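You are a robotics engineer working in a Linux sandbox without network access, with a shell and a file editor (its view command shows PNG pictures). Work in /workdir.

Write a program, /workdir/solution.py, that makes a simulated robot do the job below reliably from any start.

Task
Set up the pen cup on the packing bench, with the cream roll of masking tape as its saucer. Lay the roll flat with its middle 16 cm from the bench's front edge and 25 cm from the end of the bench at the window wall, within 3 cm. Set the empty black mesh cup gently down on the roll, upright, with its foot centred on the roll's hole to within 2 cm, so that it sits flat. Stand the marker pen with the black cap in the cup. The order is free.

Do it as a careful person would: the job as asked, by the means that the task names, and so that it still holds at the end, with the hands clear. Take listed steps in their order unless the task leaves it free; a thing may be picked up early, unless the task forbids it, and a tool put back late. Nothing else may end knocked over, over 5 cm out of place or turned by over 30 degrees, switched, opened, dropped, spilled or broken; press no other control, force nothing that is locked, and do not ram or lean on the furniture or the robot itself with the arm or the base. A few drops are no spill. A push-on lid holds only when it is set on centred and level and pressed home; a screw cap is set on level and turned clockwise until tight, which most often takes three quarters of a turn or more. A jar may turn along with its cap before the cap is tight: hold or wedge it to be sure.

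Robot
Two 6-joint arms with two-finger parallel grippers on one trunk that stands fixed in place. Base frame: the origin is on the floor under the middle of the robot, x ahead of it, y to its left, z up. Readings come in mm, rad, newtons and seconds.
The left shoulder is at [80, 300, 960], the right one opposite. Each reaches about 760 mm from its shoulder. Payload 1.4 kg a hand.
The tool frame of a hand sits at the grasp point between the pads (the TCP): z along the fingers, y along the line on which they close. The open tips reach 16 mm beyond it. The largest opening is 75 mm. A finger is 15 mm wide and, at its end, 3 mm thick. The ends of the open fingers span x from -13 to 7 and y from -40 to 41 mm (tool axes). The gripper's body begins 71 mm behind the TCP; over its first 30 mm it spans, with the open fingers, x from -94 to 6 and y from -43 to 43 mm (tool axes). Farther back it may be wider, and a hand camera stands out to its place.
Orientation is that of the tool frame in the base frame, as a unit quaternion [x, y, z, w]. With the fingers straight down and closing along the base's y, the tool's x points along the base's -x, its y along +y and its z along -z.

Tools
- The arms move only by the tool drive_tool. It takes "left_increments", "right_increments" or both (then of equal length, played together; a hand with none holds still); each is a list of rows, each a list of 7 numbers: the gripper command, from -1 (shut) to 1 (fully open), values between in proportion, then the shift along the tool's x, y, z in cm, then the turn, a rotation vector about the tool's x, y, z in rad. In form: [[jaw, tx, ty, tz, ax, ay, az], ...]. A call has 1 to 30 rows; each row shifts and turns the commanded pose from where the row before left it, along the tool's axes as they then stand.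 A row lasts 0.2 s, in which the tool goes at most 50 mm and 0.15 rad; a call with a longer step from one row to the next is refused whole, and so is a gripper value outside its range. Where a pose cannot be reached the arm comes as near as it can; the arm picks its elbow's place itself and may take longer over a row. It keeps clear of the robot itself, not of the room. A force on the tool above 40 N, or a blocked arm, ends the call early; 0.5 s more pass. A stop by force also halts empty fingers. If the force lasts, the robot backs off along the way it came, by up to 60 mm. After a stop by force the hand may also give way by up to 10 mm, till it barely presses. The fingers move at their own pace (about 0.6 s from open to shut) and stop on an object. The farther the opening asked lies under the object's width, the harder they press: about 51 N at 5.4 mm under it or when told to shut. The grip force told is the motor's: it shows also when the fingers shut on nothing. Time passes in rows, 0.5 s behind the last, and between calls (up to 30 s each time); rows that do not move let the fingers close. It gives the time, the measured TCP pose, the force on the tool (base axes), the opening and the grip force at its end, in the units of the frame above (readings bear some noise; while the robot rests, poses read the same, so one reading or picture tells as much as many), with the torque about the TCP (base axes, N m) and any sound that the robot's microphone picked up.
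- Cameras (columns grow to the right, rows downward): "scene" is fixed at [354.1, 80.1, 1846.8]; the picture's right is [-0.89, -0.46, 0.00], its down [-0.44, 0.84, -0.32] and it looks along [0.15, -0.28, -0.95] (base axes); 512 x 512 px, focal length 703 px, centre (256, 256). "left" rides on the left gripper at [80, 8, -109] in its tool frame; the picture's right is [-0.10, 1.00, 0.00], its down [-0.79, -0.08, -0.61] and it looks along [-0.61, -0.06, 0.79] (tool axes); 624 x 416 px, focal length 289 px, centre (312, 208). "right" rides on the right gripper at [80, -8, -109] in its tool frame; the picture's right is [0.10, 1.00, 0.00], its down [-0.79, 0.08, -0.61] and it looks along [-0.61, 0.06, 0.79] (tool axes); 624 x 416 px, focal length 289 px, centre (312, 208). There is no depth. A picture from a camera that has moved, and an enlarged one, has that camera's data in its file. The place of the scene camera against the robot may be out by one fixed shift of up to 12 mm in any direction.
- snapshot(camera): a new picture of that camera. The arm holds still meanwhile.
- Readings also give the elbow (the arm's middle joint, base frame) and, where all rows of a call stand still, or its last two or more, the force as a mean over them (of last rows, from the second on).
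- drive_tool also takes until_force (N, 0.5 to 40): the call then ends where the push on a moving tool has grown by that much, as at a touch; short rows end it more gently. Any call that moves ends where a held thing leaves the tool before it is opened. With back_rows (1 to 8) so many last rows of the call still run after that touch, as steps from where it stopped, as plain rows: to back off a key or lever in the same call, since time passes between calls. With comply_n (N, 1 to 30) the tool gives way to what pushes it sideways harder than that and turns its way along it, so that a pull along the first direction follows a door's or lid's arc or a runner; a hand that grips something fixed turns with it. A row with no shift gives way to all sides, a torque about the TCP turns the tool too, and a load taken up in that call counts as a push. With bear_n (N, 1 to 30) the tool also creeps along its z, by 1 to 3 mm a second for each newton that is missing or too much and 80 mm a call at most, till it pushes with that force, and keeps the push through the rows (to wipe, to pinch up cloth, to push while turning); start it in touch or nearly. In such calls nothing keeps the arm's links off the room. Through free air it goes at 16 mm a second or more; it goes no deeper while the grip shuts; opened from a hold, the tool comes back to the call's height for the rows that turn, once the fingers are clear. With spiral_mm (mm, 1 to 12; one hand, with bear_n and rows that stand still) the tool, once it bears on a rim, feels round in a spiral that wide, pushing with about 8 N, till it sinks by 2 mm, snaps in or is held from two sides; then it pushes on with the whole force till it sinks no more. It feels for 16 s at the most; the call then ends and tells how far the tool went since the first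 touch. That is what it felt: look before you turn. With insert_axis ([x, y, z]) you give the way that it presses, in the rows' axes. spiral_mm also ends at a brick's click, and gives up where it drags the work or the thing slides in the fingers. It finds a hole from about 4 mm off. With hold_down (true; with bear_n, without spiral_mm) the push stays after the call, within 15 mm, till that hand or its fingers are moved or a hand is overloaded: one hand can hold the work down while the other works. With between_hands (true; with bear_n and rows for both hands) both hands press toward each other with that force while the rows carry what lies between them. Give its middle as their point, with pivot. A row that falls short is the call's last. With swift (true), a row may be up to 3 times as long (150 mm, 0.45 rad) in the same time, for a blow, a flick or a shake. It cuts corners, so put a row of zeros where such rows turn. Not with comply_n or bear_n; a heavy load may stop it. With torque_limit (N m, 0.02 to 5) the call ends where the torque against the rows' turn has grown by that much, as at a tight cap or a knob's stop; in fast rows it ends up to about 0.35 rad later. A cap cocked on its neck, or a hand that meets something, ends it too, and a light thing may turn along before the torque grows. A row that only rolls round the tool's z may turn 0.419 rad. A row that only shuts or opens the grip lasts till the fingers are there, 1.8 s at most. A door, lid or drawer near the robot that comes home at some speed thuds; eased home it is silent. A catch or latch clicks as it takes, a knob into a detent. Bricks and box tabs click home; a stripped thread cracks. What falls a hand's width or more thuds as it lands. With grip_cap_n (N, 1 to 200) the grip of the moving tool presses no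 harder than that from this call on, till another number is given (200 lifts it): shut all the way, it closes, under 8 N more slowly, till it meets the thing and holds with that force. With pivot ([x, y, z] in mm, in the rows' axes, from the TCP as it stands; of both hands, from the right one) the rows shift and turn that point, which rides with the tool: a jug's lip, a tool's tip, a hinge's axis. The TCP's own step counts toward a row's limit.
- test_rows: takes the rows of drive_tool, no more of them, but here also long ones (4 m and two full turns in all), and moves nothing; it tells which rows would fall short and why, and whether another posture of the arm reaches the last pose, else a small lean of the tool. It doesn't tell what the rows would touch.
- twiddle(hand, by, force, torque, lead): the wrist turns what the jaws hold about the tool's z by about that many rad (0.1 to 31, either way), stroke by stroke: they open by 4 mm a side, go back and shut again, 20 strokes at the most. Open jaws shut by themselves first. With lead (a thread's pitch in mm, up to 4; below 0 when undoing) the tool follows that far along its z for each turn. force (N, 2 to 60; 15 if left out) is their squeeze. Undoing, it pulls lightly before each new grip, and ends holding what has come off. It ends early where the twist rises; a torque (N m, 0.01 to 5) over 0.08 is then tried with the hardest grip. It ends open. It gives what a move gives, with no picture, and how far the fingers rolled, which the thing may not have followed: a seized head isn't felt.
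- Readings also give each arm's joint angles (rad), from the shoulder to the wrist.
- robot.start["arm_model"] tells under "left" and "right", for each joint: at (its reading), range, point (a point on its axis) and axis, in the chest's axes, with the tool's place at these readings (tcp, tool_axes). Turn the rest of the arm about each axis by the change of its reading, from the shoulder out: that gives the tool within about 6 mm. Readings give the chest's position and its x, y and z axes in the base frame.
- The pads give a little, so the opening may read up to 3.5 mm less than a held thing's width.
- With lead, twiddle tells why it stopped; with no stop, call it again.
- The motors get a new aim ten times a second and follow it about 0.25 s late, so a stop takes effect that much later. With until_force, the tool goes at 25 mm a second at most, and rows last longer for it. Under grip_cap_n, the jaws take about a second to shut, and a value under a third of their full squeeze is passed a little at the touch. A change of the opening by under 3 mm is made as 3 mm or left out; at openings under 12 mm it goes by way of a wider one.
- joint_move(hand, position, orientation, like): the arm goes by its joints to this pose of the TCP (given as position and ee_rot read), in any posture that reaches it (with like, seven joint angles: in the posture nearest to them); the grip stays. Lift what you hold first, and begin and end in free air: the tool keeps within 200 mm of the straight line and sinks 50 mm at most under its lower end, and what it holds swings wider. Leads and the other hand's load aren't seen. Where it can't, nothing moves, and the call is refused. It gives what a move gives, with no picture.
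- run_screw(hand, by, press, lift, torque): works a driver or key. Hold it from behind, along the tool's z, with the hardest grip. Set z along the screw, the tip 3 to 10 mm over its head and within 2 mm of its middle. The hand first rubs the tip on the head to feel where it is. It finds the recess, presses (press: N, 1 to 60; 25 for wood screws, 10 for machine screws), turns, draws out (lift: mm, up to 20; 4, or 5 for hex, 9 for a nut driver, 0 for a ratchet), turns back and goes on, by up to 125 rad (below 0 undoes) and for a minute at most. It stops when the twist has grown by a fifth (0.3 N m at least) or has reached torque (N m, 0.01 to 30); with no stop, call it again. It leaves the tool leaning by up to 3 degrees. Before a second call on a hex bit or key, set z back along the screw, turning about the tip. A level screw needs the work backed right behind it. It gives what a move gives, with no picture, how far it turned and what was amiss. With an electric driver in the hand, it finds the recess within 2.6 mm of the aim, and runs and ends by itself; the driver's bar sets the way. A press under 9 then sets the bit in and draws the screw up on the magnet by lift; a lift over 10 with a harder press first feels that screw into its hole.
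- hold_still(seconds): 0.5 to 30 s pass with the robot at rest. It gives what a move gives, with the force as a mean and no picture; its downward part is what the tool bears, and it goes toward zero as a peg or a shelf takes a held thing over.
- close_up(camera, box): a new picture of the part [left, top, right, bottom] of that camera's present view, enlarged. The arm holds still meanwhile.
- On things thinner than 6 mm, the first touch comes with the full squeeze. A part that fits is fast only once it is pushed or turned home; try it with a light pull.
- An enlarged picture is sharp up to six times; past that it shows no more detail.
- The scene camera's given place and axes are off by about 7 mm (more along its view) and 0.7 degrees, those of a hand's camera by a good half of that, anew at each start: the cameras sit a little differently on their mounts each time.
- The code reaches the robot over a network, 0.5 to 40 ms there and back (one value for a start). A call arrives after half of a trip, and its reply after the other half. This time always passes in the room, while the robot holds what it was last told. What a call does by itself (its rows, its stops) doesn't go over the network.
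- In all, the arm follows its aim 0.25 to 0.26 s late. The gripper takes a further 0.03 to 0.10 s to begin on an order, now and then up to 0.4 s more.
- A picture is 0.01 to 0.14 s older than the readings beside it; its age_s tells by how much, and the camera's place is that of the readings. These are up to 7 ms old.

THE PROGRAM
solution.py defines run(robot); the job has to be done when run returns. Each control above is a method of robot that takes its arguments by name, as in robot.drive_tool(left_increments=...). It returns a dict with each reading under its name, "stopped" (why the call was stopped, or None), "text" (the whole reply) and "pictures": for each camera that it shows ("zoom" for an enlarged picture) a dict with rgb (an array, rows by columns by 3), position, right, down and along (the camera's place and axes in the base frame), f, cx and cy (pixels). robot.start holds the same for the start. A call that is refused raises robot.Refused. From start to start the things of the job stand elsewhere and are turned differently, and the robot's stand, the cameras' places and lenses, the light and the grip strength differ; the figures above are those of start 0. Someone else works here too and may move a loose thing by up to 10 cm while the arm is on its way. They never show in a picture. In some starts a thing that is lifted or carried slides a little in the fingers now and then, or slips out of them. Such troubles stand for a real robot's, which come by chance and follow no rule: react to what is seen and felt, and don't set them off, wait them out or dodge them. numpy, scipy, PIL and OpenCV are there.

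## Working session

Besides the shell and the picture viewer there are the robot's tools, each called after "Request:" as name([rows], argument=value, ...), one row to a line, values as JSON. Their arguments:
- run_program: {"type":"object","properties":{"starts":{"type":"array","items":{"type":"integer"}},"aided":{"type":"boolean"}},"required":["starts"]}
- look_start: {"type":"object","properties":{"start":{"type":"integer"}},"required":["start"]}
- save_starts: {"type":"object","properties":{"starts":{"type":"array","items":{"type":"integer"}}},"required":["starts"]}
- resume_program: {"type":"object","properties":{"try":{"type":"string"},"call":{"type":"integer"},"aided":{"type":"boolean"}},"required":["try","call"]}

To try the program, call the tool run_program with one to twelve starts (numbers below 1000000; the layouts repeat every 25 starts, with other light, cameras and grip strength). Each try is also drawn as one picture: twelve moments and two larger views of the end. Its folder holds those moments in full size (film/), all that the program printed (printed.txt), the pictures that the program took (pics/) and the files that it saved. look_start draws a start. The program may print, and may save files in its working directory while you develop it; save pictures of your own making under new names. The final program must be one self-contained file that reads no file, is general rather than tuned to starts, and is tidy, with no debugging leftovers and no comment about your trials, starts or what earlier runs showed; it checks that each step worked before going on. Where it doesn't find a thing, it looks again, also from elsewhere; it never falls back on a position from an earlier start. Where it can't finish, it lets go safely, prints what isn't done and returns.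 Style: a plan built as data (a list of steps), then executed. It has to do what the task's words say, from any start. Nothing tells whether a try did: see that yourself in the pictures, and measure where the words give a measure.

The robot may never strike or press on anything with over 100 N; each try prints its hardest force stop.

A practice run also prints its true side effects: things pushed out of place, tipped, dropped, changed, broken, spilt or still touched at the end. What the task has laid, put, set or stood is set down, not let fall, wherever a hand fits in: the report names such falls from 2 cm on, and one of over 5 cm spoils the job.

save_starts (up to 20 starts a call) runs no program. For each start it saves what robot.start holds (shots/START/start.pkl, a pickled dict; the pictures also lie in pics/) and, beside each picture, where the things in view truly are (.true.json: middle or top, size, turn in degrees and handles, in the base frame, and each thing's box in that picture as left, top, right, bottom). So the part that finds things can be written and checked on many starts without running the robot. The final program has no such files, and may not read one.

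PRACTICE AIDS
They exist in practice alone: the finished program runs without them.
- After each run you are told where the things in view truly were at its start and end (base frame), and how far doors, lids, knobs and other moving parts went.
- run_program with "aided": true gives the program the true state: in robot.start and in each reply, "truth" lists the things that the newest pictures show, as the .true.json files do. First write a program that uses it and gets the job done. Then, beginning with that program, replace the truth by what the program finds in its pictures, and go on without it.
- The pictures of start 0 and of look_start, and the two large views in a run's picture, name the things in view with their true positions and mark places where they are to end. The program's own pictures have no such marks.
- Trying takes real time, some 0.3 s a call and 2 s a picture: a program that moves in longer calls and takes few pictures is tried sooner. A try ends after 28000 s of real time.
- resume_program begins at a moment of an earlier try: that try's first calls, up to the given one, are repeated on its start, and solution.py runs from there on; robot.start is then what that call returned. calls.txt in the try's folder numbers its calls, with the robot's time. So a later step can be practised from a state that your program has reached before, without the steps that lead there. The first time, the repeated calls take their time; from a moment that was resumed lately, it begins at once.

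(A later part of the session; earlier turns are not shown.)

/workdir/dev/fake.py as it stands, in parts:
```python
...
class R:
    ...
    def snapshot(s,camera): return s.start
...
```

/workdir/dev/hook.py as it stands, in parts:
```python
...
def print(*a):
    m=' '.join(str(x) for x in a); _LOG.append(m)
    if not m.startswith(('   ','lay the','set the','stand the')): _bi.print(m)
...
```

```bash
cd /workdir && cat src/4_job.py
```

```text
# ---------------------------------------------------------------- the job

RESTS = {  # how each thing may have come to rest: range of its tilt, range of its height over the bench, samples
    ROLL: (((0, 0), (0, 0), 50000), ((4, 25), (0, 0), 250000)),
    CUP: (((0, 0), (0, 25), 50000), ((4, 35), (0, 8), 300000), ((90, 90), (0, 0), 300000),
          ((35, 88), (0, 12), 600000)),
    PEN: (((90, 90), (0, 0), 900000), ((70, 110), (0, 25), 1500000)),
}
LEVEL, ANY_WAY = (0.001, 0.001, 0.05), 0.05


class Job:
    def __init__(self, robot):
        self.robot = robot
        self.right, self.left = Hand(robot, "right"), Hand(robot, "left")
        self.hands = self.right, self.left
        self.bench = None
        self.scene_shift = np.zeros(3)
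        self.wood = self.attempt = None

    @property
    def things(self):
        return self.bench.things

    # -- looking

    def scene(self, box=None):
        """The scene camera's view, or a part of it enlarged, with the arms masked."""
        if box is None:
            picture = self.robot.snapshot(camera="scene")["pictures"]["scene"]
        else:
            picture = self.robot.close_up(camera="scene", box=box)["pictures"]["zoom"]
        view = View(picture, self.wood)
        view.eye = view.eye + self.scene_shift
        self.wood = self.wood or view.wood
        for hand in self.hands:
            hand.hide_from(view)
        return view

    def close_up(self, view, point, size=85.0):
        half = max(43, int(size * view.scale(point)))
        x, y = np.clip(view.project(point), half, [view.width - half, view.height - half]).astype(int).tolist()
        return self.scene([x - half, y - half, x + half, y + half])

    def mask_cup(self, view, shape):
        if shape is ROLL and CUP in self.things:
            view.hide(self.things[CUP].skin(), 2)

    def seek_in_scene(self, view, shape):
        """Looks for a thing anywhere on the bench, and measures it in an enlarged picture. It counts as askew
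        only if that fits clearly better."""
        self.mask_cup(view, shape)
        best = Thing(shape, np.zeros(3), UP)
        for tilts, lift, count in RESTS[shape]:
            swing = np.array(LEVEL if tilts[0] == tilts[1] else ANY_WAY)
            places = strewn(shape, self.bench.spot(250, 270), 330, tilts, count, lift)
            rough = view.search(shape, *places, shift=(10, 10, 6), swing=2 * swing)
            if rough.quality > 0.6 * shape.sure:
                close = self.close_up(view, rough.middle)
                self.mask_cup(close, shape)
                found = close.search_near(rough, (1.5, 1.5, 5), ANY_WAY, 2000)
                flat = close.search_near(found.levelled(), (1.5, 1.5, 5), np.array(LEVEL), 2000)
                if found.askew < 0.05:
                    flat.quality = max(flat.quality, found.quality)
                best = max(best, flat, found, key=lambda fit: fit.quality - 0.15 * (fit.askew >= 0.05))
            if best.quality > shape.sure + 0.17:
                break
        return best if best.sure else None

    def seek_by_hand(self, shape):
        """Looks for a thing with the hands' cameras, from several places."""
        for hand, back, along in ((self.right, 130, 110), (self.right, 300, 130), (self.right, 200, 300),
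                                  (self.left, 110, 420), (self.left, 260, 330)):
            spot = self.bench.spot(back, along)
            out = hand.outward(spot)
            try:
                self.travel(hand, Pose(spot - 130 * out + 175 * UP, tilted(out, np.radians(32))), 40)
            except Trouble:
                continue
            view = hand.look()
            self.mask_cup(view, shape)
            self.park(hand)
            for tilts, lift, count in RESTS[shape]:
                found = view.search_near(view.search(shape, *strewn(shape, spot, 150, tilts, count // 2, lift)), 3.0)
                if found.quality > shape.sure + 0.1 and abs(found.top - BENCH_TOP) < 160:
                    return found
        return None

    def find_bench(self):
        found = find_corner(self.scene())
        for hand in self.hands:
            found = found or find_corner(hand.look())
        if found is None:
            raise Trouble("the bench's edges are not to be seen")
        self.bench = Bench(*found)
        view = self.scene()
        roll = self.seek_in_scene(view, ROLL)
        if roll and roll.tilt < 0.1:
            # The roll's known size tells how high the camera is over the bench.
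            self.scene_shift = (BENCH_TOP + ROLL.length / 2 - roll.middle[2]) * UP
            self.bench = Bench(*(find_corner(self.scene()) or found))

    def find_pen_in_cup(self, view):
        cup, count = self.things[CUP], 60000
        ends = [cup.along(height) + level(unit(level(RANDOM.normal(size=(count, 3)))) * 30
                                          * RANDOM.uniform(size=(count, 1)) ** 0.4) for height in (-45, 49)]
        rising = unit(ends[1] - ends[0])
        axes = rising * RANDOM.choice([-1, 1], (count, 1))
        close = self.close_up(view, cup.middle, 100)
        pen = close.search(PEN, ends[0] + rising * PEN.length / 2, axes, 3.0, 0.05)
        # Seen end on, its outline fits poorly, but then its white barrel shows against the cup's black floor.
        floor = close.index(close.project(ends[0]))
        white = np.mean((close.light[floor] > 0) & (close.cues[PALE][floor] > 0.5))
        return pen if pen.quality > 0.58 or white > 0.015 else None

    def find_pen(self, view):
        """Finds the pen on the bench or in the cup, and notes whether it stands there."""
        lying = self.seek_in_scene(view.copy(), PEN)
        if lying and lying.quality > 0.85 and self.bench.gap(lying.middle, self.things[CUP]) > 0:
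            return lying
        standing = self.find_pen_in_cup(view)
        self.bench.pen_stands = standing is not None
        return standing or lying

    def survey(self):
        """Takes the hands out of the way and finds everything anew."""
        for hand in self.hands:
            self.park(hand)
        if self.bench is None:
            self.find_bench()
        known, self.bench.things = self.things, {}
        self.bench.pen_stands = False
        view = self.scene()
        try:
            for shape in (CUP, ROLL, PEN):
                found = self.find_pen(view) if shape is PEN else self.seek_in_scene(view.copy(), shape)
                found = found or self.seek_by_hand(shape)
                if found is None:
                    raise Trouble(f"the {shape.name} is not to be found")
                self.things[shape] = found
            for shape in (ROLL, CUP, PEN):
                self.settle(self.things[shape], view.eye)
        finally:
            self.bench.things = {**known, **self.things}
        self.bench.map_clutter(view)

    def settle(self, thing, eye=None):
        """Notes a thing's place. One that is all but level is level, and as high as what bears it: that is
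        surer than its size in a picture, so it is moved to that height along the line from the eye."""
        axis, middle, roll = thing.axis, thing.middle, self.things[ROLL]
        if thing.askew < (0.1 if thing.shape is PEN else 0.035):
            axis = thing.levelled().axis
            on_roll = thing.shape is not ROLL and self.bench.gap(middle, roll) < -8
            rise = BENCH_TOP + on_roll * ROLL.length + half_height(thing.shape, axis) - middle[2]
            middle = middle + rise * (UP if eye is None else (eye - middle) / (eye - middle)[2])
        self.things[thing.shape] = Thing(thing.shape, middle, axis)

    def recheck(self, shapes):
        """Checks in the scene camera, as far as the arms let it see, that things are where they were, and
        follows those that were moved. Tells which of them it saw."""
        view, saw = self.scene(), set()
        for hand in self.hands:
            if hand.load:
                view.hide(hand.held.skin(), 5)
        for shape in (shape for shape in (CUP, PEN, ROLL) if shape in shapes):
            if CUP in shapes:
                self.mask_cup(view, shape)
            known, swing = self.things[shape], 2 * np.array(LEVEL)
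            fit = view.refine(known, (5, 5, 0.5), swing)
            if fit.quality < shape.sure + 0.15:
                tilts, lift = np.degrees([known.tilt] * 2), (0, 25 * (shape is CUP))
                places = strewn(shape, known.middle, 125, tilts, 200000 if shape is PEN else 30000, lift)
                other = view.search(shape, *places, shift=(10, 10, 2), swing=swing)
                if other.quality > max(shape.sure + 0.1, fit.quality + 0.2) and other.share > 0.4:
                    fit = other
            if fit.sure:
                saw.add(shape)
                if norm(fit.middle - known.middle) > 6 or angle_between(fit.axis, known.axis) > 0.1:
                    print(f"the {shape.name} has been moved by {norm(fit.middle - known.middle):.0f} mm")
                    self.settle(fit, view.eye)
            elif fit.share > 0.7 and fit.quality < 0.6 * shape.sure:
                raise Trouble(f"the {shape.name} is no longer where it was")
        return saw

    def sight(self, view, shape, spread):
        """Finds a resting thing in the view of a hand's camera."""
        known = self.things[shape]
        self.mask_cup(view, shape)
        swing = (0.004, 0.004, 0.04) if shape is PEN else min(0.03, spread / 250)
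        seen = view.search_near(known, (spread, spread, min(spread, 12.0)), swing, 20000 if spread < 10 else 60000)
        if not seen.sure:
            tilts, count = np.degrees([known.tilt] * 2), 600000 if shape is PEN else 100000
            lift = known.bottom - BENCH_TOP + np.array([-spread, spread])
            rough = view.search(shape, *strewn(shape, known.middle, 120, tilts, count, lift), swing=swing)
            seen = view.search_near(rough, 3.0, swing)
        if not seen.sure:
            raise Trouble(f"the hand doesn't see the {shape.name}")
        return seen

    def home_in(self, hand, shape, spread, trust):
        """Ties the hand's frame to a thing if it is seen within trust of its known place. If not, the thing
        has been moved: it is followed, and False is told."""
        view = hand.look()
        if hand.load:
            view.hide(hand.held.skin(), 4)
        seen, known = self.sight(view, shape, spread), self.things[shape]
        if seen.apart(known, trust):
            print(f"the {shape.name} has been moved by {norm(seen.middle - known.middle):.0f} mm")
            self.settle(seen)
            return False
        hand.match(seen, known, hand.pose)
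        return True

    def check_load(self, hand):
        """Makes sure that the thing is still in the fingers, and measures how it sits there now. Tells the view."""
        shape = hand.load.shape
        if hand.opening < WIDTH[shape][0]:
            raise Trouble(f"the {shape.name} has slipped out of the fingers")
        view = hand.look()
        seen = view.search_near(hand.held, 2.5, 0.03, 6000)
        if shape is PEN or seen.quality < shape.sure + 0.15:
            slid = view.search(shape, *hand.slid(80000))
            seen = slid if slid.quality > seen.quality - 0.05 * (shape is PEN) else seen
        if not seen.sure and shape is PEN and hand.held.tilt > 1.2:
            return view  # A level pen may point at the camera; then the opening alone tells that it is there.
        if not seen.sure:
            raise Trouble(f"the hand doesn't see how it holds the {shape.name}")
        if shape is PEN:
            # Its distance from the camera shows poorly, so it counts as slid only if that fits clearly better.
            kept = view.refine(hand.held, 3.0, 0.04)
            seen = kept if kept.quality > seen.quality - 0.1 else seen
        hand.hold(seen)
        return view

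    # -- moving about

    def travel(self, hand, end, margin, pace=32.0):
        for share in (1.0, 0.75, 0.5, 0.3, 0.1):
            path = self.bench.route(hand, end, share * margin)
            if path:
                hand.follow(path, pace)
                return
        raise Trouble(f"there is no clear way for the {hand.name} hand")

    def raised(self, hand, pose, margin):
        """The pose, lifted as far as is needed to keep the hand and its load clear of everything."""
        return pose.moved(max(0.0, self.bench.lack_of(hand, pose, margin)) * UP)

    def park(self, hand):
        if hand.parked:
            return
        rest = Pose(hand.rest.at - hand.bias, hand.rest.axes @ hand.twist)
        if self.bench is None:
            risen = hand.pose.moved(max(0.0, BENCH_TOP + 125 - hand.pose.at[2]) * UP)
            hand.follow(Pose(np.array([risen.at, rest.at]), np.array([risen.axes, rest.axes])))
        else:
            self.travel(hand, rest, 28)
        if norm(hand.read.at - hand.aim.at) > 9:
            hand.aim = hand.read
        hand.parked = True

    # -- taking and putting

    def choose(self, shape, placing_for, hands, to_stand):
        """The cheapest hand and grasp with which the thing can be both taken and put."""
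        thing = self.things[shape]
        ways = grasps(shape, to_stand)
        each = [grasp.pose(thing) for grasp, _ in ways]
        poses = Pose(np.array([pose.at for pose in each]), np.array([pose.axes for pose in each]))
        hovers = np.array([grasp.hover(thing) for grasp, _ in ways])
        best = np.inf, None, None
        for hand in hands:
            costs = np.array([cost for _, cost in ways]) + 10 * (hand is self.left)
            costs += self.bench.strain(hand, poses, hovers) + hand.doubt(poses)
            able = np.flatnonzero(np.isfinite(costs))
            tips, rest = hand.hull(OPENING[shape])
            costs[able] += self.bench.crowding(poses[able].carry(rest), {shape}, 8.0)
            costs[able] += self.bench.crowding(poses[able].carry(tips), {shape}, -5.0)
            for k in np.argsort(costs):
                if costs[k] >= best[0]:
                    break
                back = poses.axes[k].T
                load = Thing(shape, back @ (thing.middle - poses.at[k]), back @ thing.axis)
                cost = costs[k] + placing_for(load, back @ UP).best(self.bench, hand, shape)[1]
                if cost < best[0] and self.can_come_over(hand, thing, poses[k], hovers[k]):
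                    best = cost, hand, ways[k][0]
        return best[1:]

    def can_come_over(self, hand, thing, pose, hover):
        over = self.raised(hand, pose.moved(hover), 3)
        return self.bench.slack(hand, over) > 3 and self.stand_off(hand, thing, pose, 38) is not None

    def can_take(self, shape, placing_for, to_stand=False):
        return self.choose(shape, placing_for, self.hands, to_stand)[0] is not None

    def stand_off(self, hand, thing, pose, margin):
        """A pose short of a grasp, within reach, from which the camera shows the thing well, if there is one."""
        out = hand.outward(pose.at)
        if thing.shape is PEN:
< truncated lines 300-307 >
...0, 140), (0.0, 0.15, 0.3, 0.5, -0.25), (1.0, 0.75)):
            off = Pose(pose.at + share * shift - nearer * out, turn(lean * np.cross(out, UP)) @ axes)
            off = self.raised(hand, off, margin)
            if self.bench.slack(hand, off) > 5 and hand.framing(off, thing.middle) > 62:
                return off
        return None

    def go_to_see(self, hand, thing, grasp, margin):
        pose = self.stand_off(hand, thing, grasp.pose(thing), margin)
        if pose is None:
            raise Trouble(f"the {hand.name} hand has no place to see the {thing.shape.name} from")
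        self.travel(hand, pose, margin)

    def first_sight(self, hand, shape, grasp):
        """Ties the hand's frame to a thing from short of the grasp; False if the thing has been moved. Unless
        the hand sees it where it is known to be, a later picture of the scene has to show it still there."""
        thing = self.things[shape]
        margin, spread = (26, 8.0) if hand.matched else (38, 18.0)
        self.go_to_see(hand, thing, grasp, margin)
        view, pose = hand.look(), hand.pose
        saw = self.recheck(self.things)
        if self.things[shape] is not thing:
            return False
        seen = self.sight(view, shape, spread)
        if shape not in saw and (not hand.matched or seen.apart(thing, 20)):
            self.park(hand)
            if shape not in self.recheck(self.things):
                raise Trouble(f"the {shape.name} is not to be seen")
            if self.things[shape] is not thing:
                return False
        hand.match(seen, thing, pose)
        if hand.parked:
            self.go_to_see(hand, thing, grasp, 26)
        return True

    def approach(self, shape, placing_for, to_stand):
        """Brings a hand over a thing, by sight. Tells the hand, the pose for the grasp and the one over it."""
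        for _ in range(4):
            hand, grasp = self.choose(shape, placing_for, self.hands, to_stand)
            if hand is None:
                raise Trouble(f"no hand can take the {shape.name} where it is")
            self.park(self.left if hand is self.right else self.right)
            self.attempt = hand, grasp.pose(self.things[shape])
            hand.set_jaw(OPENING[shape])
            if not self.first_sight(hand, shape, grasp):
                continue
            thing, grasp = self.things[shape], self.choose(shape, placing_for, (hand,), to_stand)[1]
            if grasp is None:
                continue
            pose = grasp.pose(thing)
            self.attempt = hand, pose
            over = pose.moved(grasp.hover(thing))
            self.travel(hand, over, 12, 16.0)
            hand.reach(over, 4.0)
            if self.home_in(hand, shape, 4.0, 14):
                return hand, pose, over
        raise Trouble(f"the {shape.name} doesn't stay put")

    def take(self, shape, placing_for, to_stand=False):
        hand, pose, over = self.approach(shape, placing_for, to_stand)
        thing = self.things[shape]
        if shape is not PEN and thing.tilt > 0.1:
            hand.way_out = unit(over.at - pose.at)
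            for at in np.linspace(over.at, pose.at, 6):
                hand.reach(Pose(at, pose.axes), 2.5)
        elif hand.sink(pose.moved(10 * UP), 0.0) > 6:
            raise Trouble(f"the fingers met something over the {shape.name}")
        if not self.home_in(hand, shape, 2.5, 9):
            raise Trouble(f"the {shape.name} is not between the fingers")
        miss = level(pose.at - hand.pose.at)
        if norm(miss) > 4:
            hand.reach(Pose(hand.pose.at + miss, pose.axes), 3.0, tries=2)
        if hand.sink(pose, 4.0 if shape is PEN else 0.0) > 6:
            raise Trouble(f"the fingers met something over the {shape.name}")
        hand.set_jaw(0.0)
        low, high = WIDTH[shape]
        if not low < hand.opening < high:
            raise Trouble(f"the fingers missed the {shape.name}")
        hand.hold(thing)
        self.attempt, hand.way_out = None, UP
        was_up = hand.pose.axes.T @ UP
        hand.origin = thing, hand.load, was_up, hand.bias, hand.twist
        hand.reach(hand.pose.moved(24 * UP - 4 * hand.outward(pose.at)), 5.0, 6.0)
        self.check_load(hand)
        return hand, was_up

    def carry(self, hand, placing):
        """Brings the load low over its place. The cup has to pass the roll even if it slides in the fingers."""
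        height = 40 if hand.load.shape is CUP else 30
        pose, cost = placing.best(self.bench, hand, hand.load.shape)
        if not np.isfinite(cost):
            raise Trouble(f"the {hand.load.shape.name} can't be put down as it is held")
        for margin in (20, 12, 6, 3):
            over = self.raised(hand, pose.moved(height * UP), margin)
            if self.bench.slack(hand, over) > 4:
                break
        self.travel(hand, over, height, 16.0)
        hand.reach(over, 4.0)

    def lower(self, hand, placing):
        """Lowers the load until its place bears it."""
        shape = hand.load.shape
        pose, _ = placing.best(self.bench, hand, shape, near=hand.pose)
        over = pose.moved(max(hand.pose.at[2] - pose.at[2], 16) * UP)
        hand.reach(over if hand.slack(over) > 6 else pose.moved(16 * UP), 2.0)
        near, too_high = (11.0, 24.0) if shape is PEN else (5.5, 14.0)
        if hand.sink(pose.moved(-1.5 * UP), near) > too_high:
            raise Trouble(f"the {shape.name} met something on its way down")

    def release(self, hand):
        """Opens the fingers and draws them off what they held."""
        thing = hand.held
        self.things[thing.shape], hand.load = thing, None
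        if thing.shape is PEN and abs(thing.axis[2]) > 0.7:
            hand.set_jaw(46.0)
            hand.reach(hand.pose.moved(32 * UP - 12 * hand.pose.heading), 6.0, 6.0)
            hand.reach(hand.pose.moved(10 * UP - 60 * hand.pose.heading), 8.0)
        else:
            hand.set_jaw(hand.opening + 15)
            hand.reach(hand.pose.moved(HOVER * UP), 6.0, 6.0)

    def shift(self, shape, spot_of, pointing=None):
        """Takes a thing and puts it down flat at the spot that spot_of tells."""
        def placing_for(load, up):
            return flat_on(spot_of(), pointing)(load, up)

        hand, was_up = self.take(shape, placing_for)
        others = set(self.things) - self.bench.riders(shape)
        self.recheck(others)
        for _ in range(3):
            spot = spot_of()
            self.carry(hand, placing_for(hand.load, was_up))
            self.check_load(hand)
            self.recheck(others)
            if norm(spot_of() - spot) < 15:
                self.lower(hand, placing_for(hand.load, was_up))
                self.release(hand)
                return
        raise Trouble(f"the place for the {shape.name} doesn't stay put")

    def give_up_load(self, hand):
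        """Puts what the hand holds back where it came from, or else down where it is. What has swung too far in
        the fingers to be put flat is put as it was taken, so that the bench swings it back."""
        thing, as_taken, was_up, hand.bias, hand.twist = hand.origin
        placing_for = flat_on(thing.stand, thing.axis)
        placing = placing_for(hand.load, was_up)
        if not np.isfinite(placing.best(self.bench, hand, thing.shape)[1]):
            placing = placing_for(as_taken, was_up)
        try:
            self.carry(hand, placing)
            self.lower(hand, placing)
        except Trouble:
            if hand.opening >= WIDTH[hand.load.shape][0]:
                hand.sink(hand.pose.moved((BENCH_TOP - hand.held.bottom) * UP), 4.0)
        self.release(hand)

    def make_safe(self):
        """After trouble: notes a grasp that has failed, puts down what is held, and draws the fingers clear."""
        if self.attempt:
            (hand, pose), self.attempt = self.attempt, None
            hand.failed.append(pose)
        for hand in (hand for hand in self.hands if not hand.parked):
            try:
                if hand.load and hand.opening >= WIDTH[hand.load.shape][0]:
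                    self.give_up_load(hand)
                else:
                    if hand.load:
                        self.things[hand.load.shape], hand.load = hand.held, None
                    hand.set_jaw(max(hand.opening, 30.0))
                    hand.reach(hand.pose.moved(HOVER * hand.way_out), 8.0, 6.0)
            except Trouble as trouble:
                hand.load = None
                print(trouble)
            hand.matched, hand.way_out = False, UP

    # -- the steps

    def roll_spot(self):
        blocking = self.in_the_way()
        if blocking:
            raise Trouble(f"the {blocking[0].name} is in the roll's way")
        return self.bench.goal

    def in_the_way(self):
        return [shape for shape in (PEN, CUP) if self.bench.gap(self.bench.goal, self.things[shape]) < ROLL.radius + 4]

    def free_place(self, shape):
        """The cup or the pen on a free place near an arm, where it can be put and is easy to take again; or None."""
        def bother(rest):
            base = min((hand.base for hand in self.hands), key=lambda base: norm(base - rest.middle))
            way = level(rest.middle - base)
            return max(norm(way), 400) + 0.2 * norm(rest.middle - now) + 60 * unit(way) @ rest.axis

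        now = self.things[shape].middle
        axes = (self.bench.ways[1], -self.bench.ways[1]) if shape is PEN else (UP,)
        rests = [Thing(shape, self.bench.spot(back, along) + half_height(shape, axis) * UP, axis)
                 for back in range(35, 300, 35) for along in range(65, 480, 35) for axis in axes]
        for rest in sorted((rest for rest in rests if self.bench.has_room(rest, 35)), key=bother)[:24]:
            if norm(rest.middle - now) > 25 and self.can_take(shape, flat_on(rest.stand, rest.axis)):
                return rest
        return None

    def pen_is_free_without_cup(self):
        cup = self.things.pop(CUP)
        rest = self.free_place(PEN)
        self.things[CUP] = cup
        return rest is not None

    def set_aside(self, shape):
        """Puts the cup or the pen on a free place. The cup has to give way first to a pen that lies behind it."""
        rest = self.free_place(shape)
        if rest is None and shape is PEN and self.pen_is_free_without_cup():
            self.set_aside(CUP)
            self.survey()
            rest = self.free_place(PEN)
        if rest is None:
            raise Trouble(f"the {shape.name} can't be put aside")
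        self.shift(shape, lambda: rest.stand, rest.axis)

    def roll_lies(self):
        roll = self.things[ROLL]
        return roll.tilt < 0.07 and norm(level(roll.middle - self.bench.goal)) < 18

    def lay_roll(self):
        roll = self.things[ROLL]
        covering = [shape for shape in (PEN, CUP) if self.bench.gap(roll.middle, self.things[shape]) < ROLL.radius - 8]
        blocking = [shape for shape in covering + self.in_the_way() if shape is CUP or not self.bench.pen_stands]
        if blocking:
            self.set_aside(blocking[0])
        else:
            self.shift(ROLL, self.roll_spot)

    def cup_sits(self):
        offset = self.things[CUP].foot - self.things[ROLL].along(ROLL.length / 2)
        if self.things[CUP].tilt > 0.06:
            return False
        return norm(offset) < 19.5 if self.bench.pen_stands else norm(offset) < 15 and offset @ self.bench.ways[0] > 3

    def cup_spot(self):
        if not self.roll_lies():
            raise Trouble("the roll is no longer at its place")
        return self.things[ROLL].along(ROLL.length / 2) + CUP_OFFSET * self.bench.ways[0]

    def set_cup(self):
        if not self.bench.pen_stands and self.bench.gap(self.things[ROLL].middle, self.things[PEN]) < CUP.radius + 4:
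            self.set_aside(PEN)
        else:
            self.shift(CUP, self.cup_spot)

    def into_cup(self, load, was_up=None):
        cup = self.things[CUP]
        return into(cup, unit(level(cup.middle - self.things[ROLL].middle)))(load, was_up)

    def bring_over_cup(self, hand):
        """Brings the held pen over the cup's mouth; False if it has slid in the fingers on the way."""
        was = hand.load
        pose, cost = self.into_cup(was).best(self.bench, hand, PEN)
        if not np.isfinite(cost):
            raise Trouble("the pen can't be stood up as it is held")
        # The wrist sags anew when it is raised, so the cup is measured from near that posture, with room to spare.
        dip = max(0.0, angle_between(pose.axes[:, 2], -UP) - np.radians(56)) * np.cross(UP, pose.heading)
        before = self.raised(hand, Pose(pose.at + 12 * UP - 100 * pose.heading, turn(dip) @ pose.axes), 40)
        self.travel(hand, before, 40, 14.0)
        stripes = self.check_load(hand).stripes(hand.held)
        if angle_between(was.axis, hand.load.axis) > 0.17:
            return False
        if not self.home_in(hand, CUP, 12.0, 30):
            raise Trouble("the cup is no longer on the roll")
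        placing = self.into_cup(hand.load)
        over = placing.best(self.bench, hand, PEN, near=hand.pose)[0].moved(placing.lift * UP)
        for at, within in ((level(hand.pose.at) + over.at[2] * UP, 5.0), (over.at, 3.0)):
            hand.reach(Pose(at, over.axes), within, 15.0)
            # Against the wall the barrel's outline is too faint to fit, but a shift of its stripes still shows.
            if hand.look().stripes(hand.held) @ stripes < 0.7:
                return False
        return True

    def stand_pen(self):
        if not self.can_take(PEN, self.into_cup, to_stand=True):
            self.set_aside(PEN)
            return
        hand, _ = self.take(PEN, self.into_cup, to_stand=True)
        self.recheck({CUP})
        for _ in range(5):
            if self.bring_over_cup(hand):
                self.lower(hand, self.into_cup(hand.load))
                self.release(hand)
                return
            print("the pen has slid in the fingers")
        raise Trouble("the pen doesn't stay put in the fingers")


@dataclass
class Step:
    name: str
    done: Callable[[], bool]
    do: Callable[[], None]
    tries: int = 7


def run(robot):
    job = Job(robot)
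    plan = [
        Step("lay the roll at its place", job.roll_lies, job.lay_roll),
        Step("set the cup on the roll", job.cup_sits, job.set_cup),
        Step("stand the pen in the cup", lambda: job.bench.pen_stands, job.stand_pen),
    ]
    left, blind = plan, 0
    while blind < 3:
        try:
            job.survey()
            left, blind = [step for step in plan if not step.done()], 0
            if not left or left[0].tries == 0:
                break
            left[0].tries -= 1
            print(left[0].name)
            left[0].do()
        except (Trouble, robot.Refused) as trouble:
            print(trouble)
            blind += 1
            job.make_safe()
    for step in left:
        print("not done:", step.name)
    if not left:
        print("all done")
```

```bash
cd /workdir && cat > solution.py <<'E'
def run(robot):
    r=robot.snapshot(camera='scene')
    for t in r.get('truth',[]):
        if t['name'] in('pen pot','marker pen','masking tape'): print(t['name'],t['centre'],t['tilt'],t['yaw'])
E
python3 - <<'E'
from PIL import Image
import glob
fs=['100_scene','101_zoom','102_zoom','103_zoom','172_scene','173_zoom','174_zoom','175_zoom','176_zoom','177_zoom','178_zoom','180_zoom']
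W=Image.new('RGB',(4*340,3*340))
for i,f in enumerate(fs):
    W.paste(Image.open(f'runs/054_start181/pics/{f}.png').resize((340,340)),((i%4)*340,(i//4)*340))
W.save('view/a.png')
E
```

```text
(no output)
```

Request:
resume_program(try="054_start181", call=150, aided=true)

```text
start 181: the program ran to its end; ended at 174 s after 1 calls; force stops 0; side effects: none; picture: runs/055_start181/film.png
truly, at the start (base frame, mm): masking tape middle [492.0, -236.0, 862.0], turned -83.0 degrees; pen pot middle [679.0, -89.0, 899.0], turned 117.0 degrees; marker pen middle [426.0, -3.0, 859.0], turned 96.0 degrees; pick-up card middle [530.0, 130.0, 850.0], turned -86.0 degrees; rubber stamp middle [690.0, 150.0, 889.0], turned -82.0 degrees; top drawer middle [611.0, 30.0, 641.0], slid to 0.0 (shut 0.0, open 328.0); parcel scale middle [805.0, 400.0, 1060.0], turned -90.0 degrees
truly, at the end (base frame, mm): masking tape middle [553.0, -48.0, 862.0], turned -69.0 degrees; pen pot middle [564.0, -47.0, 924.0], turned 118.0 degrees; marker pen middle [581.0, -46.0, 945.0], turned 178.0 degrees; pick-up card middle [530.0, 130.0, 850.0], turned -86.0 degrees
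truly, parts that move: top drawer slides from 0 (shut) to 328 (open) mm: 0 at the start, 0 to 0 on the way, 0 at the end; second drawer slides from 0 (shut) to 328 (open) mm: 0 at the start, 0 to 0 on the way, 0 at the end
masking tape [553.0, -48.0, 862.0] 0 -69.0
pen pot [564.0, -47.0, 924.0] 0 118.0
marker pen [581.0, -46.0, 945.0] 72 178.0
```

```bash
cd /workdir && cp good_054.py solution.py && cmp solution.py cand_054.py && echo restored
```

```text
restored
```

View /workdir/view/a.png

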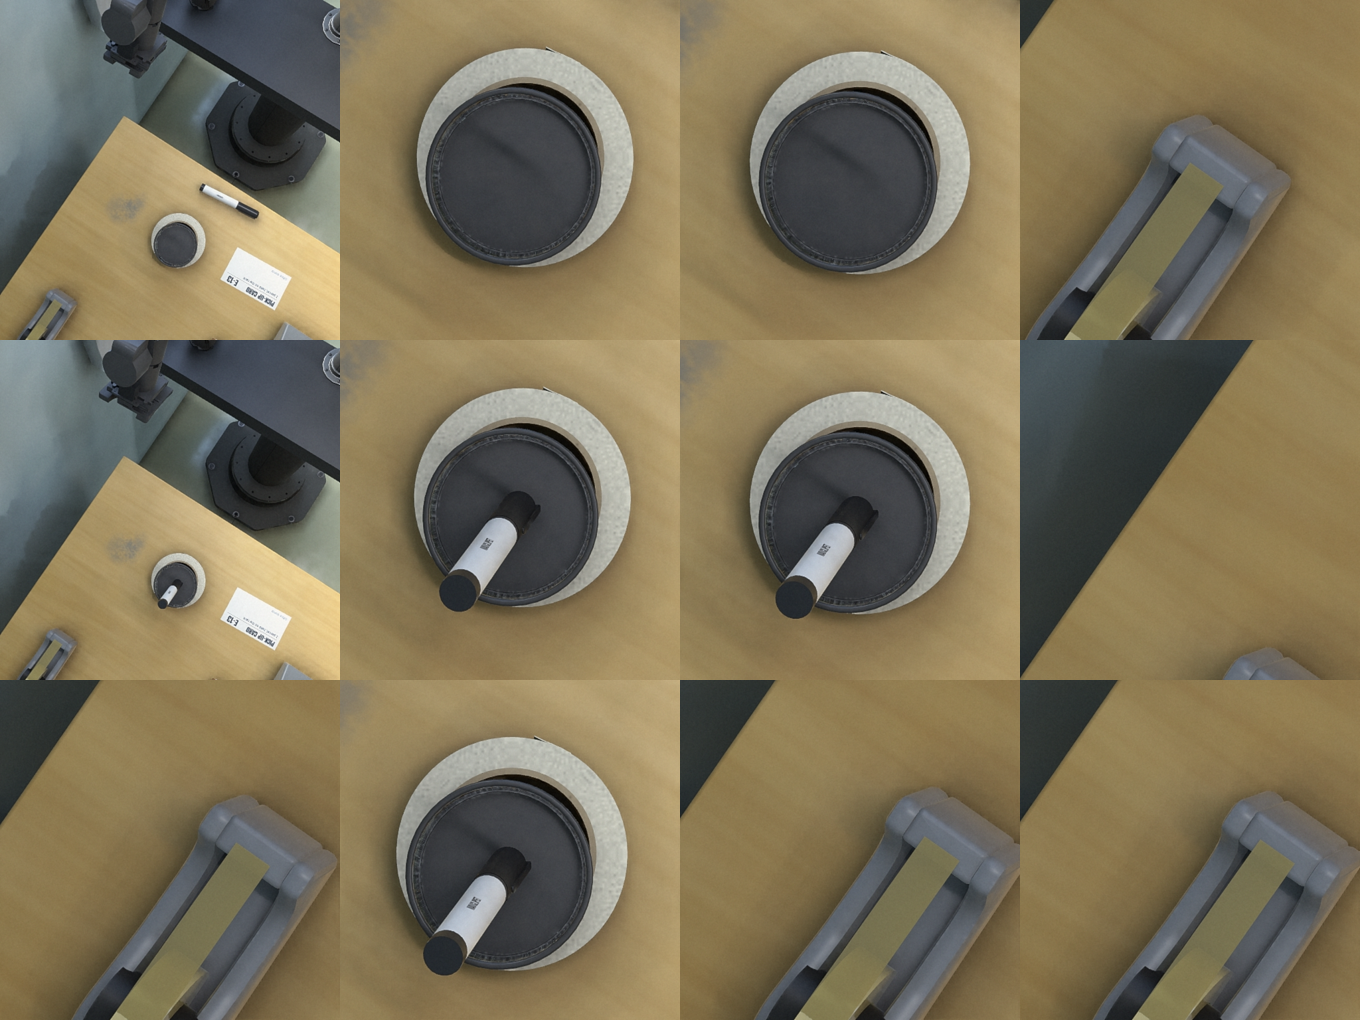

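```bash
cd /workdir && cat dev/fake.py | head -70; ls dev; cat runs/054_start181/pics/173_zoom.json; grep -n "def \|^class " src/1_see.py
```

```text
"""offline planner test: perfect readings, perception replaced by truth"""
import sys,pickle,io,contextlib,time; sys.path.insert(0,'/workdir/dev')
import sol,lay,numpy as np
from sol import *
from multiprocessing import Pool
np.set_printoptions(precision=1,suppress=True,linewidth=200)
NAME={ROLL:'masking tape',CUP:'pen pot',PEN:'marker pen'}
class R:
    class Refused(Exception): pass
    def __init__(s,i): s.start=pickle.load(open(f'/workdir/shots/{i}/start.pkl','rb'))
    def snapshot(s,camera): return s.start
W={}; LOG=[]
def play(s,rows):
    s.aim=rows[-1]
    s.read=s.aim; s.parked=False; LOG.append(len(rows))
    if s.jaw>-0.99: s.opening=(s.jaw+1)*37.5
    elif s.load is None: s.opening={ROLL:18,CUP:5,PEN:16}[W['target']]
Hand.play=play
def sink(s,pose,near=0):
    s.nudge(pose.at-s.pose.at+5*UP*(near>5)); return 0.0
Hand.sink=sink
Hand.find_mount=lambda s,v:None
def survey(s):
    for h in s.hands: s.park(h)
    if s.bench is None:
        v=View(s.robot.start['pictures']['scene'])
        s.bench=Bench(*find_corner(v)); off=W['off']=s.bench.corner-np.r_[W['corner'],850]
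        for h in s.hands: h.read=h.aim=h.read; h.bias=-off+W['rng'].normal(size=3)*4; h.twist=turn(W['rng'].normal(size=3)*0.025)
        for sh,t in W['orig'].items(): s.things[sh]=Thing(sh,t.middle+off,t.axis)
        for h in s.hands:
            k=h.read; h.read=W['start'][h.name]; h.hide_from(v); h.read=k
        s.bench.map_clutter(v)
        for sh,t in W['th'].items(): s.things[sh]=Thing(sh,t.middle+off,t.axis)
    s.bench.pen_stands=abs(s.things[PEN].axis[2])>0.7
    for sh in (ROLL,CUP,PEN): s.settle(s.things[sh])
Job.survey=survey
Job.recheck=lambda s,sh:set(sh)
def home_in(s,hand,shape,*a):
    W['target']=shape; hand.matched=True; return True
Job.home_in=home_in
Job.sight=lambda s,v,sh,sp:s.things[sh]
class FV:
    def stripes(s,t): return np.ones(1)
Hand.look=lambda s:FV()
Hand.match=lambda s,a,b,p:setattr(s,'matched',True)
Job.check_load=lambda s,h:FV()
_ch=Job.choose
def choose(s,shape,*a):
    r=_ch(s,shape,*a); W['ch'][shape.name]=r[0] and (r[0].name[0],round(np.degrees(r[1].tilt)),round(np.degrees(r[1].turn)),r[1].side); return r
Job.choose=choose
def one(a):
    i,seed=a; rng=np.random.default_rng(seed*100+i); W.clear(); LOG.clear(); T=lay.truth(i); c=np.array(lay.corner(i),float)[:2]
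    th={}
    for sh,n in NAME.items():
        y=np.radians(T[n]['yaw']); th[sh]=Thing(sh,np.array(T[n]['centre']),np.array([np.cos(y),np.sin(y),0]) if sh is PEN else UP)
    W['orig']=dict(th); mv=''
    if seed:
        sh=[ROLL,CUP,PEN][seed%3]
        for _ in range(1000):
            d=unit(level(rng.normal(size=3)))*rng.uniform(55,100); t=Thing(sh,th[sh].middle+d,turn(UP*rng.uniform(-.3,.3))@th[sh].axis)
            sk=t.skin()
            if (sk[:,:2]-c).min()>5 and all(Bench.gap(sk,o).min()>5 for k,o in th.items() if k is not sh) and norm(t.middle[:2]-c-[300,450])>100 and norm(t.middle[:2]-c-[460,120])>110 and (sk[:,1]-c[1]).max()<470: break
        th[sh]=t; mv=f"{sh.name}->{t.middle[:2]-c}"
    r=R(i); W.update(th=th,corner=c,rng=rng,ch={})
    W['start']={n:Pose(np.array(r.start[n+'_position']),Rotation.from_quat(r.start[n+'_ee_rot']).as_matrix()) for n in ('left','right')}
    o=io.StringIO(); t0=time.time()
    with contextlib.redirect_stdout(o):
        try: run(r)
        except Exception:
            import traceback; print(traceback.format_exc())
base.py
beh.py
bz.py
cal.py
cp.py
draw.py
ed.py
ends.py
ev.py
ev2.py
ev3.py
ev4.py
extra.py
fake.py
fedge.py
ffr.py
fing.py
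fk1.py
flie.py
fpen.py
held.py
heldall.pkl
heldall.py
heldfit.py
hook.py
hp.py
hp2.py
hp3.py
hp4.py
incup.pkl
incup.py
jl.py
kin.py
lay.py
lk.py
mk.py
mont.py
of.py
ov.py
peek.py
piv.py
pl.py
pp.py
probe.py
res.py
s.sh
showlog.py
sk.py
sl.py
sol.py
sum.py
t1.py
t2.py
t3.py
t4.py
tip.py
vis.py
{"position": [550.8, -43.6, 1858.1], "right": [-0.5468, 0.8373, 0.0], "down": [0.8274, 0.5404, -0.1531], "along": [-0.1282, -0.0837, -0.9882], "f": 2790.9, "cx": 224.0, "cy": -188.0, "age_s": 0.031}22:class Trouble(Exception):
26:def unit(vector):
31:def level(vector):
35:def norm(vector):
39:def turn(rotvec):
43:def rotvec_of(matrix):
47:def angle_between(a, b):
51:def swing_onto(a, b):
59:class Shape:
89:class Thing:
97:    def along(self, height):
101:    def foot(self):
105:    def tilt(self):
109:    def top(self):
113:    def bottom(self):
117:    def stand(self):
122:    def sure(self):
126:    def askew(self):
129:    def levelled(self):
134:    def apart(self, other, distance):
137:    def skin(self):
144:def half_height(shape, axis):
149:def eye_frames(middle, axis, eye):
156:def outline(thing, eye):
162:    def circle(radius, height, inward, cue, shows):
192:def disc(radius):
196:def robust_step(rows, offset, weight, prior, drift, scale):
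205:class View:
208:    def __init__(self, picture, wood=None):
234:    def copy(self):
239:    def project(self, points):
243:    def on_plane(self, pixels, height):
247:    def scale(self, point):
251:    def index(self, pixels):
255:    def hide(self, points, margin=3):
261:    def shows(self, pixels):
265:    def stripes(self, thing):
271:    def edge_frame(self, points, tangents, inward):
278:    def nearest_edges(self, pixels, normals, cues, reach):
297:    def pull(self, points, tangents, inward, cues, reach):
310:    def contrast(self, points, tangents, inward, cues, maps, gap):
316:    def refine(self, guess, shift=10.0, swing=0.1):
341:    def search(self, shape, middles, axes, shift=10.0, swing=0.1):
370:    def search_near(self, guess, spread, swing=0.04, count=20000):
377:def strewn(shape, centre, reach, tilts, count, lift=(0.0, 0.0)):
```

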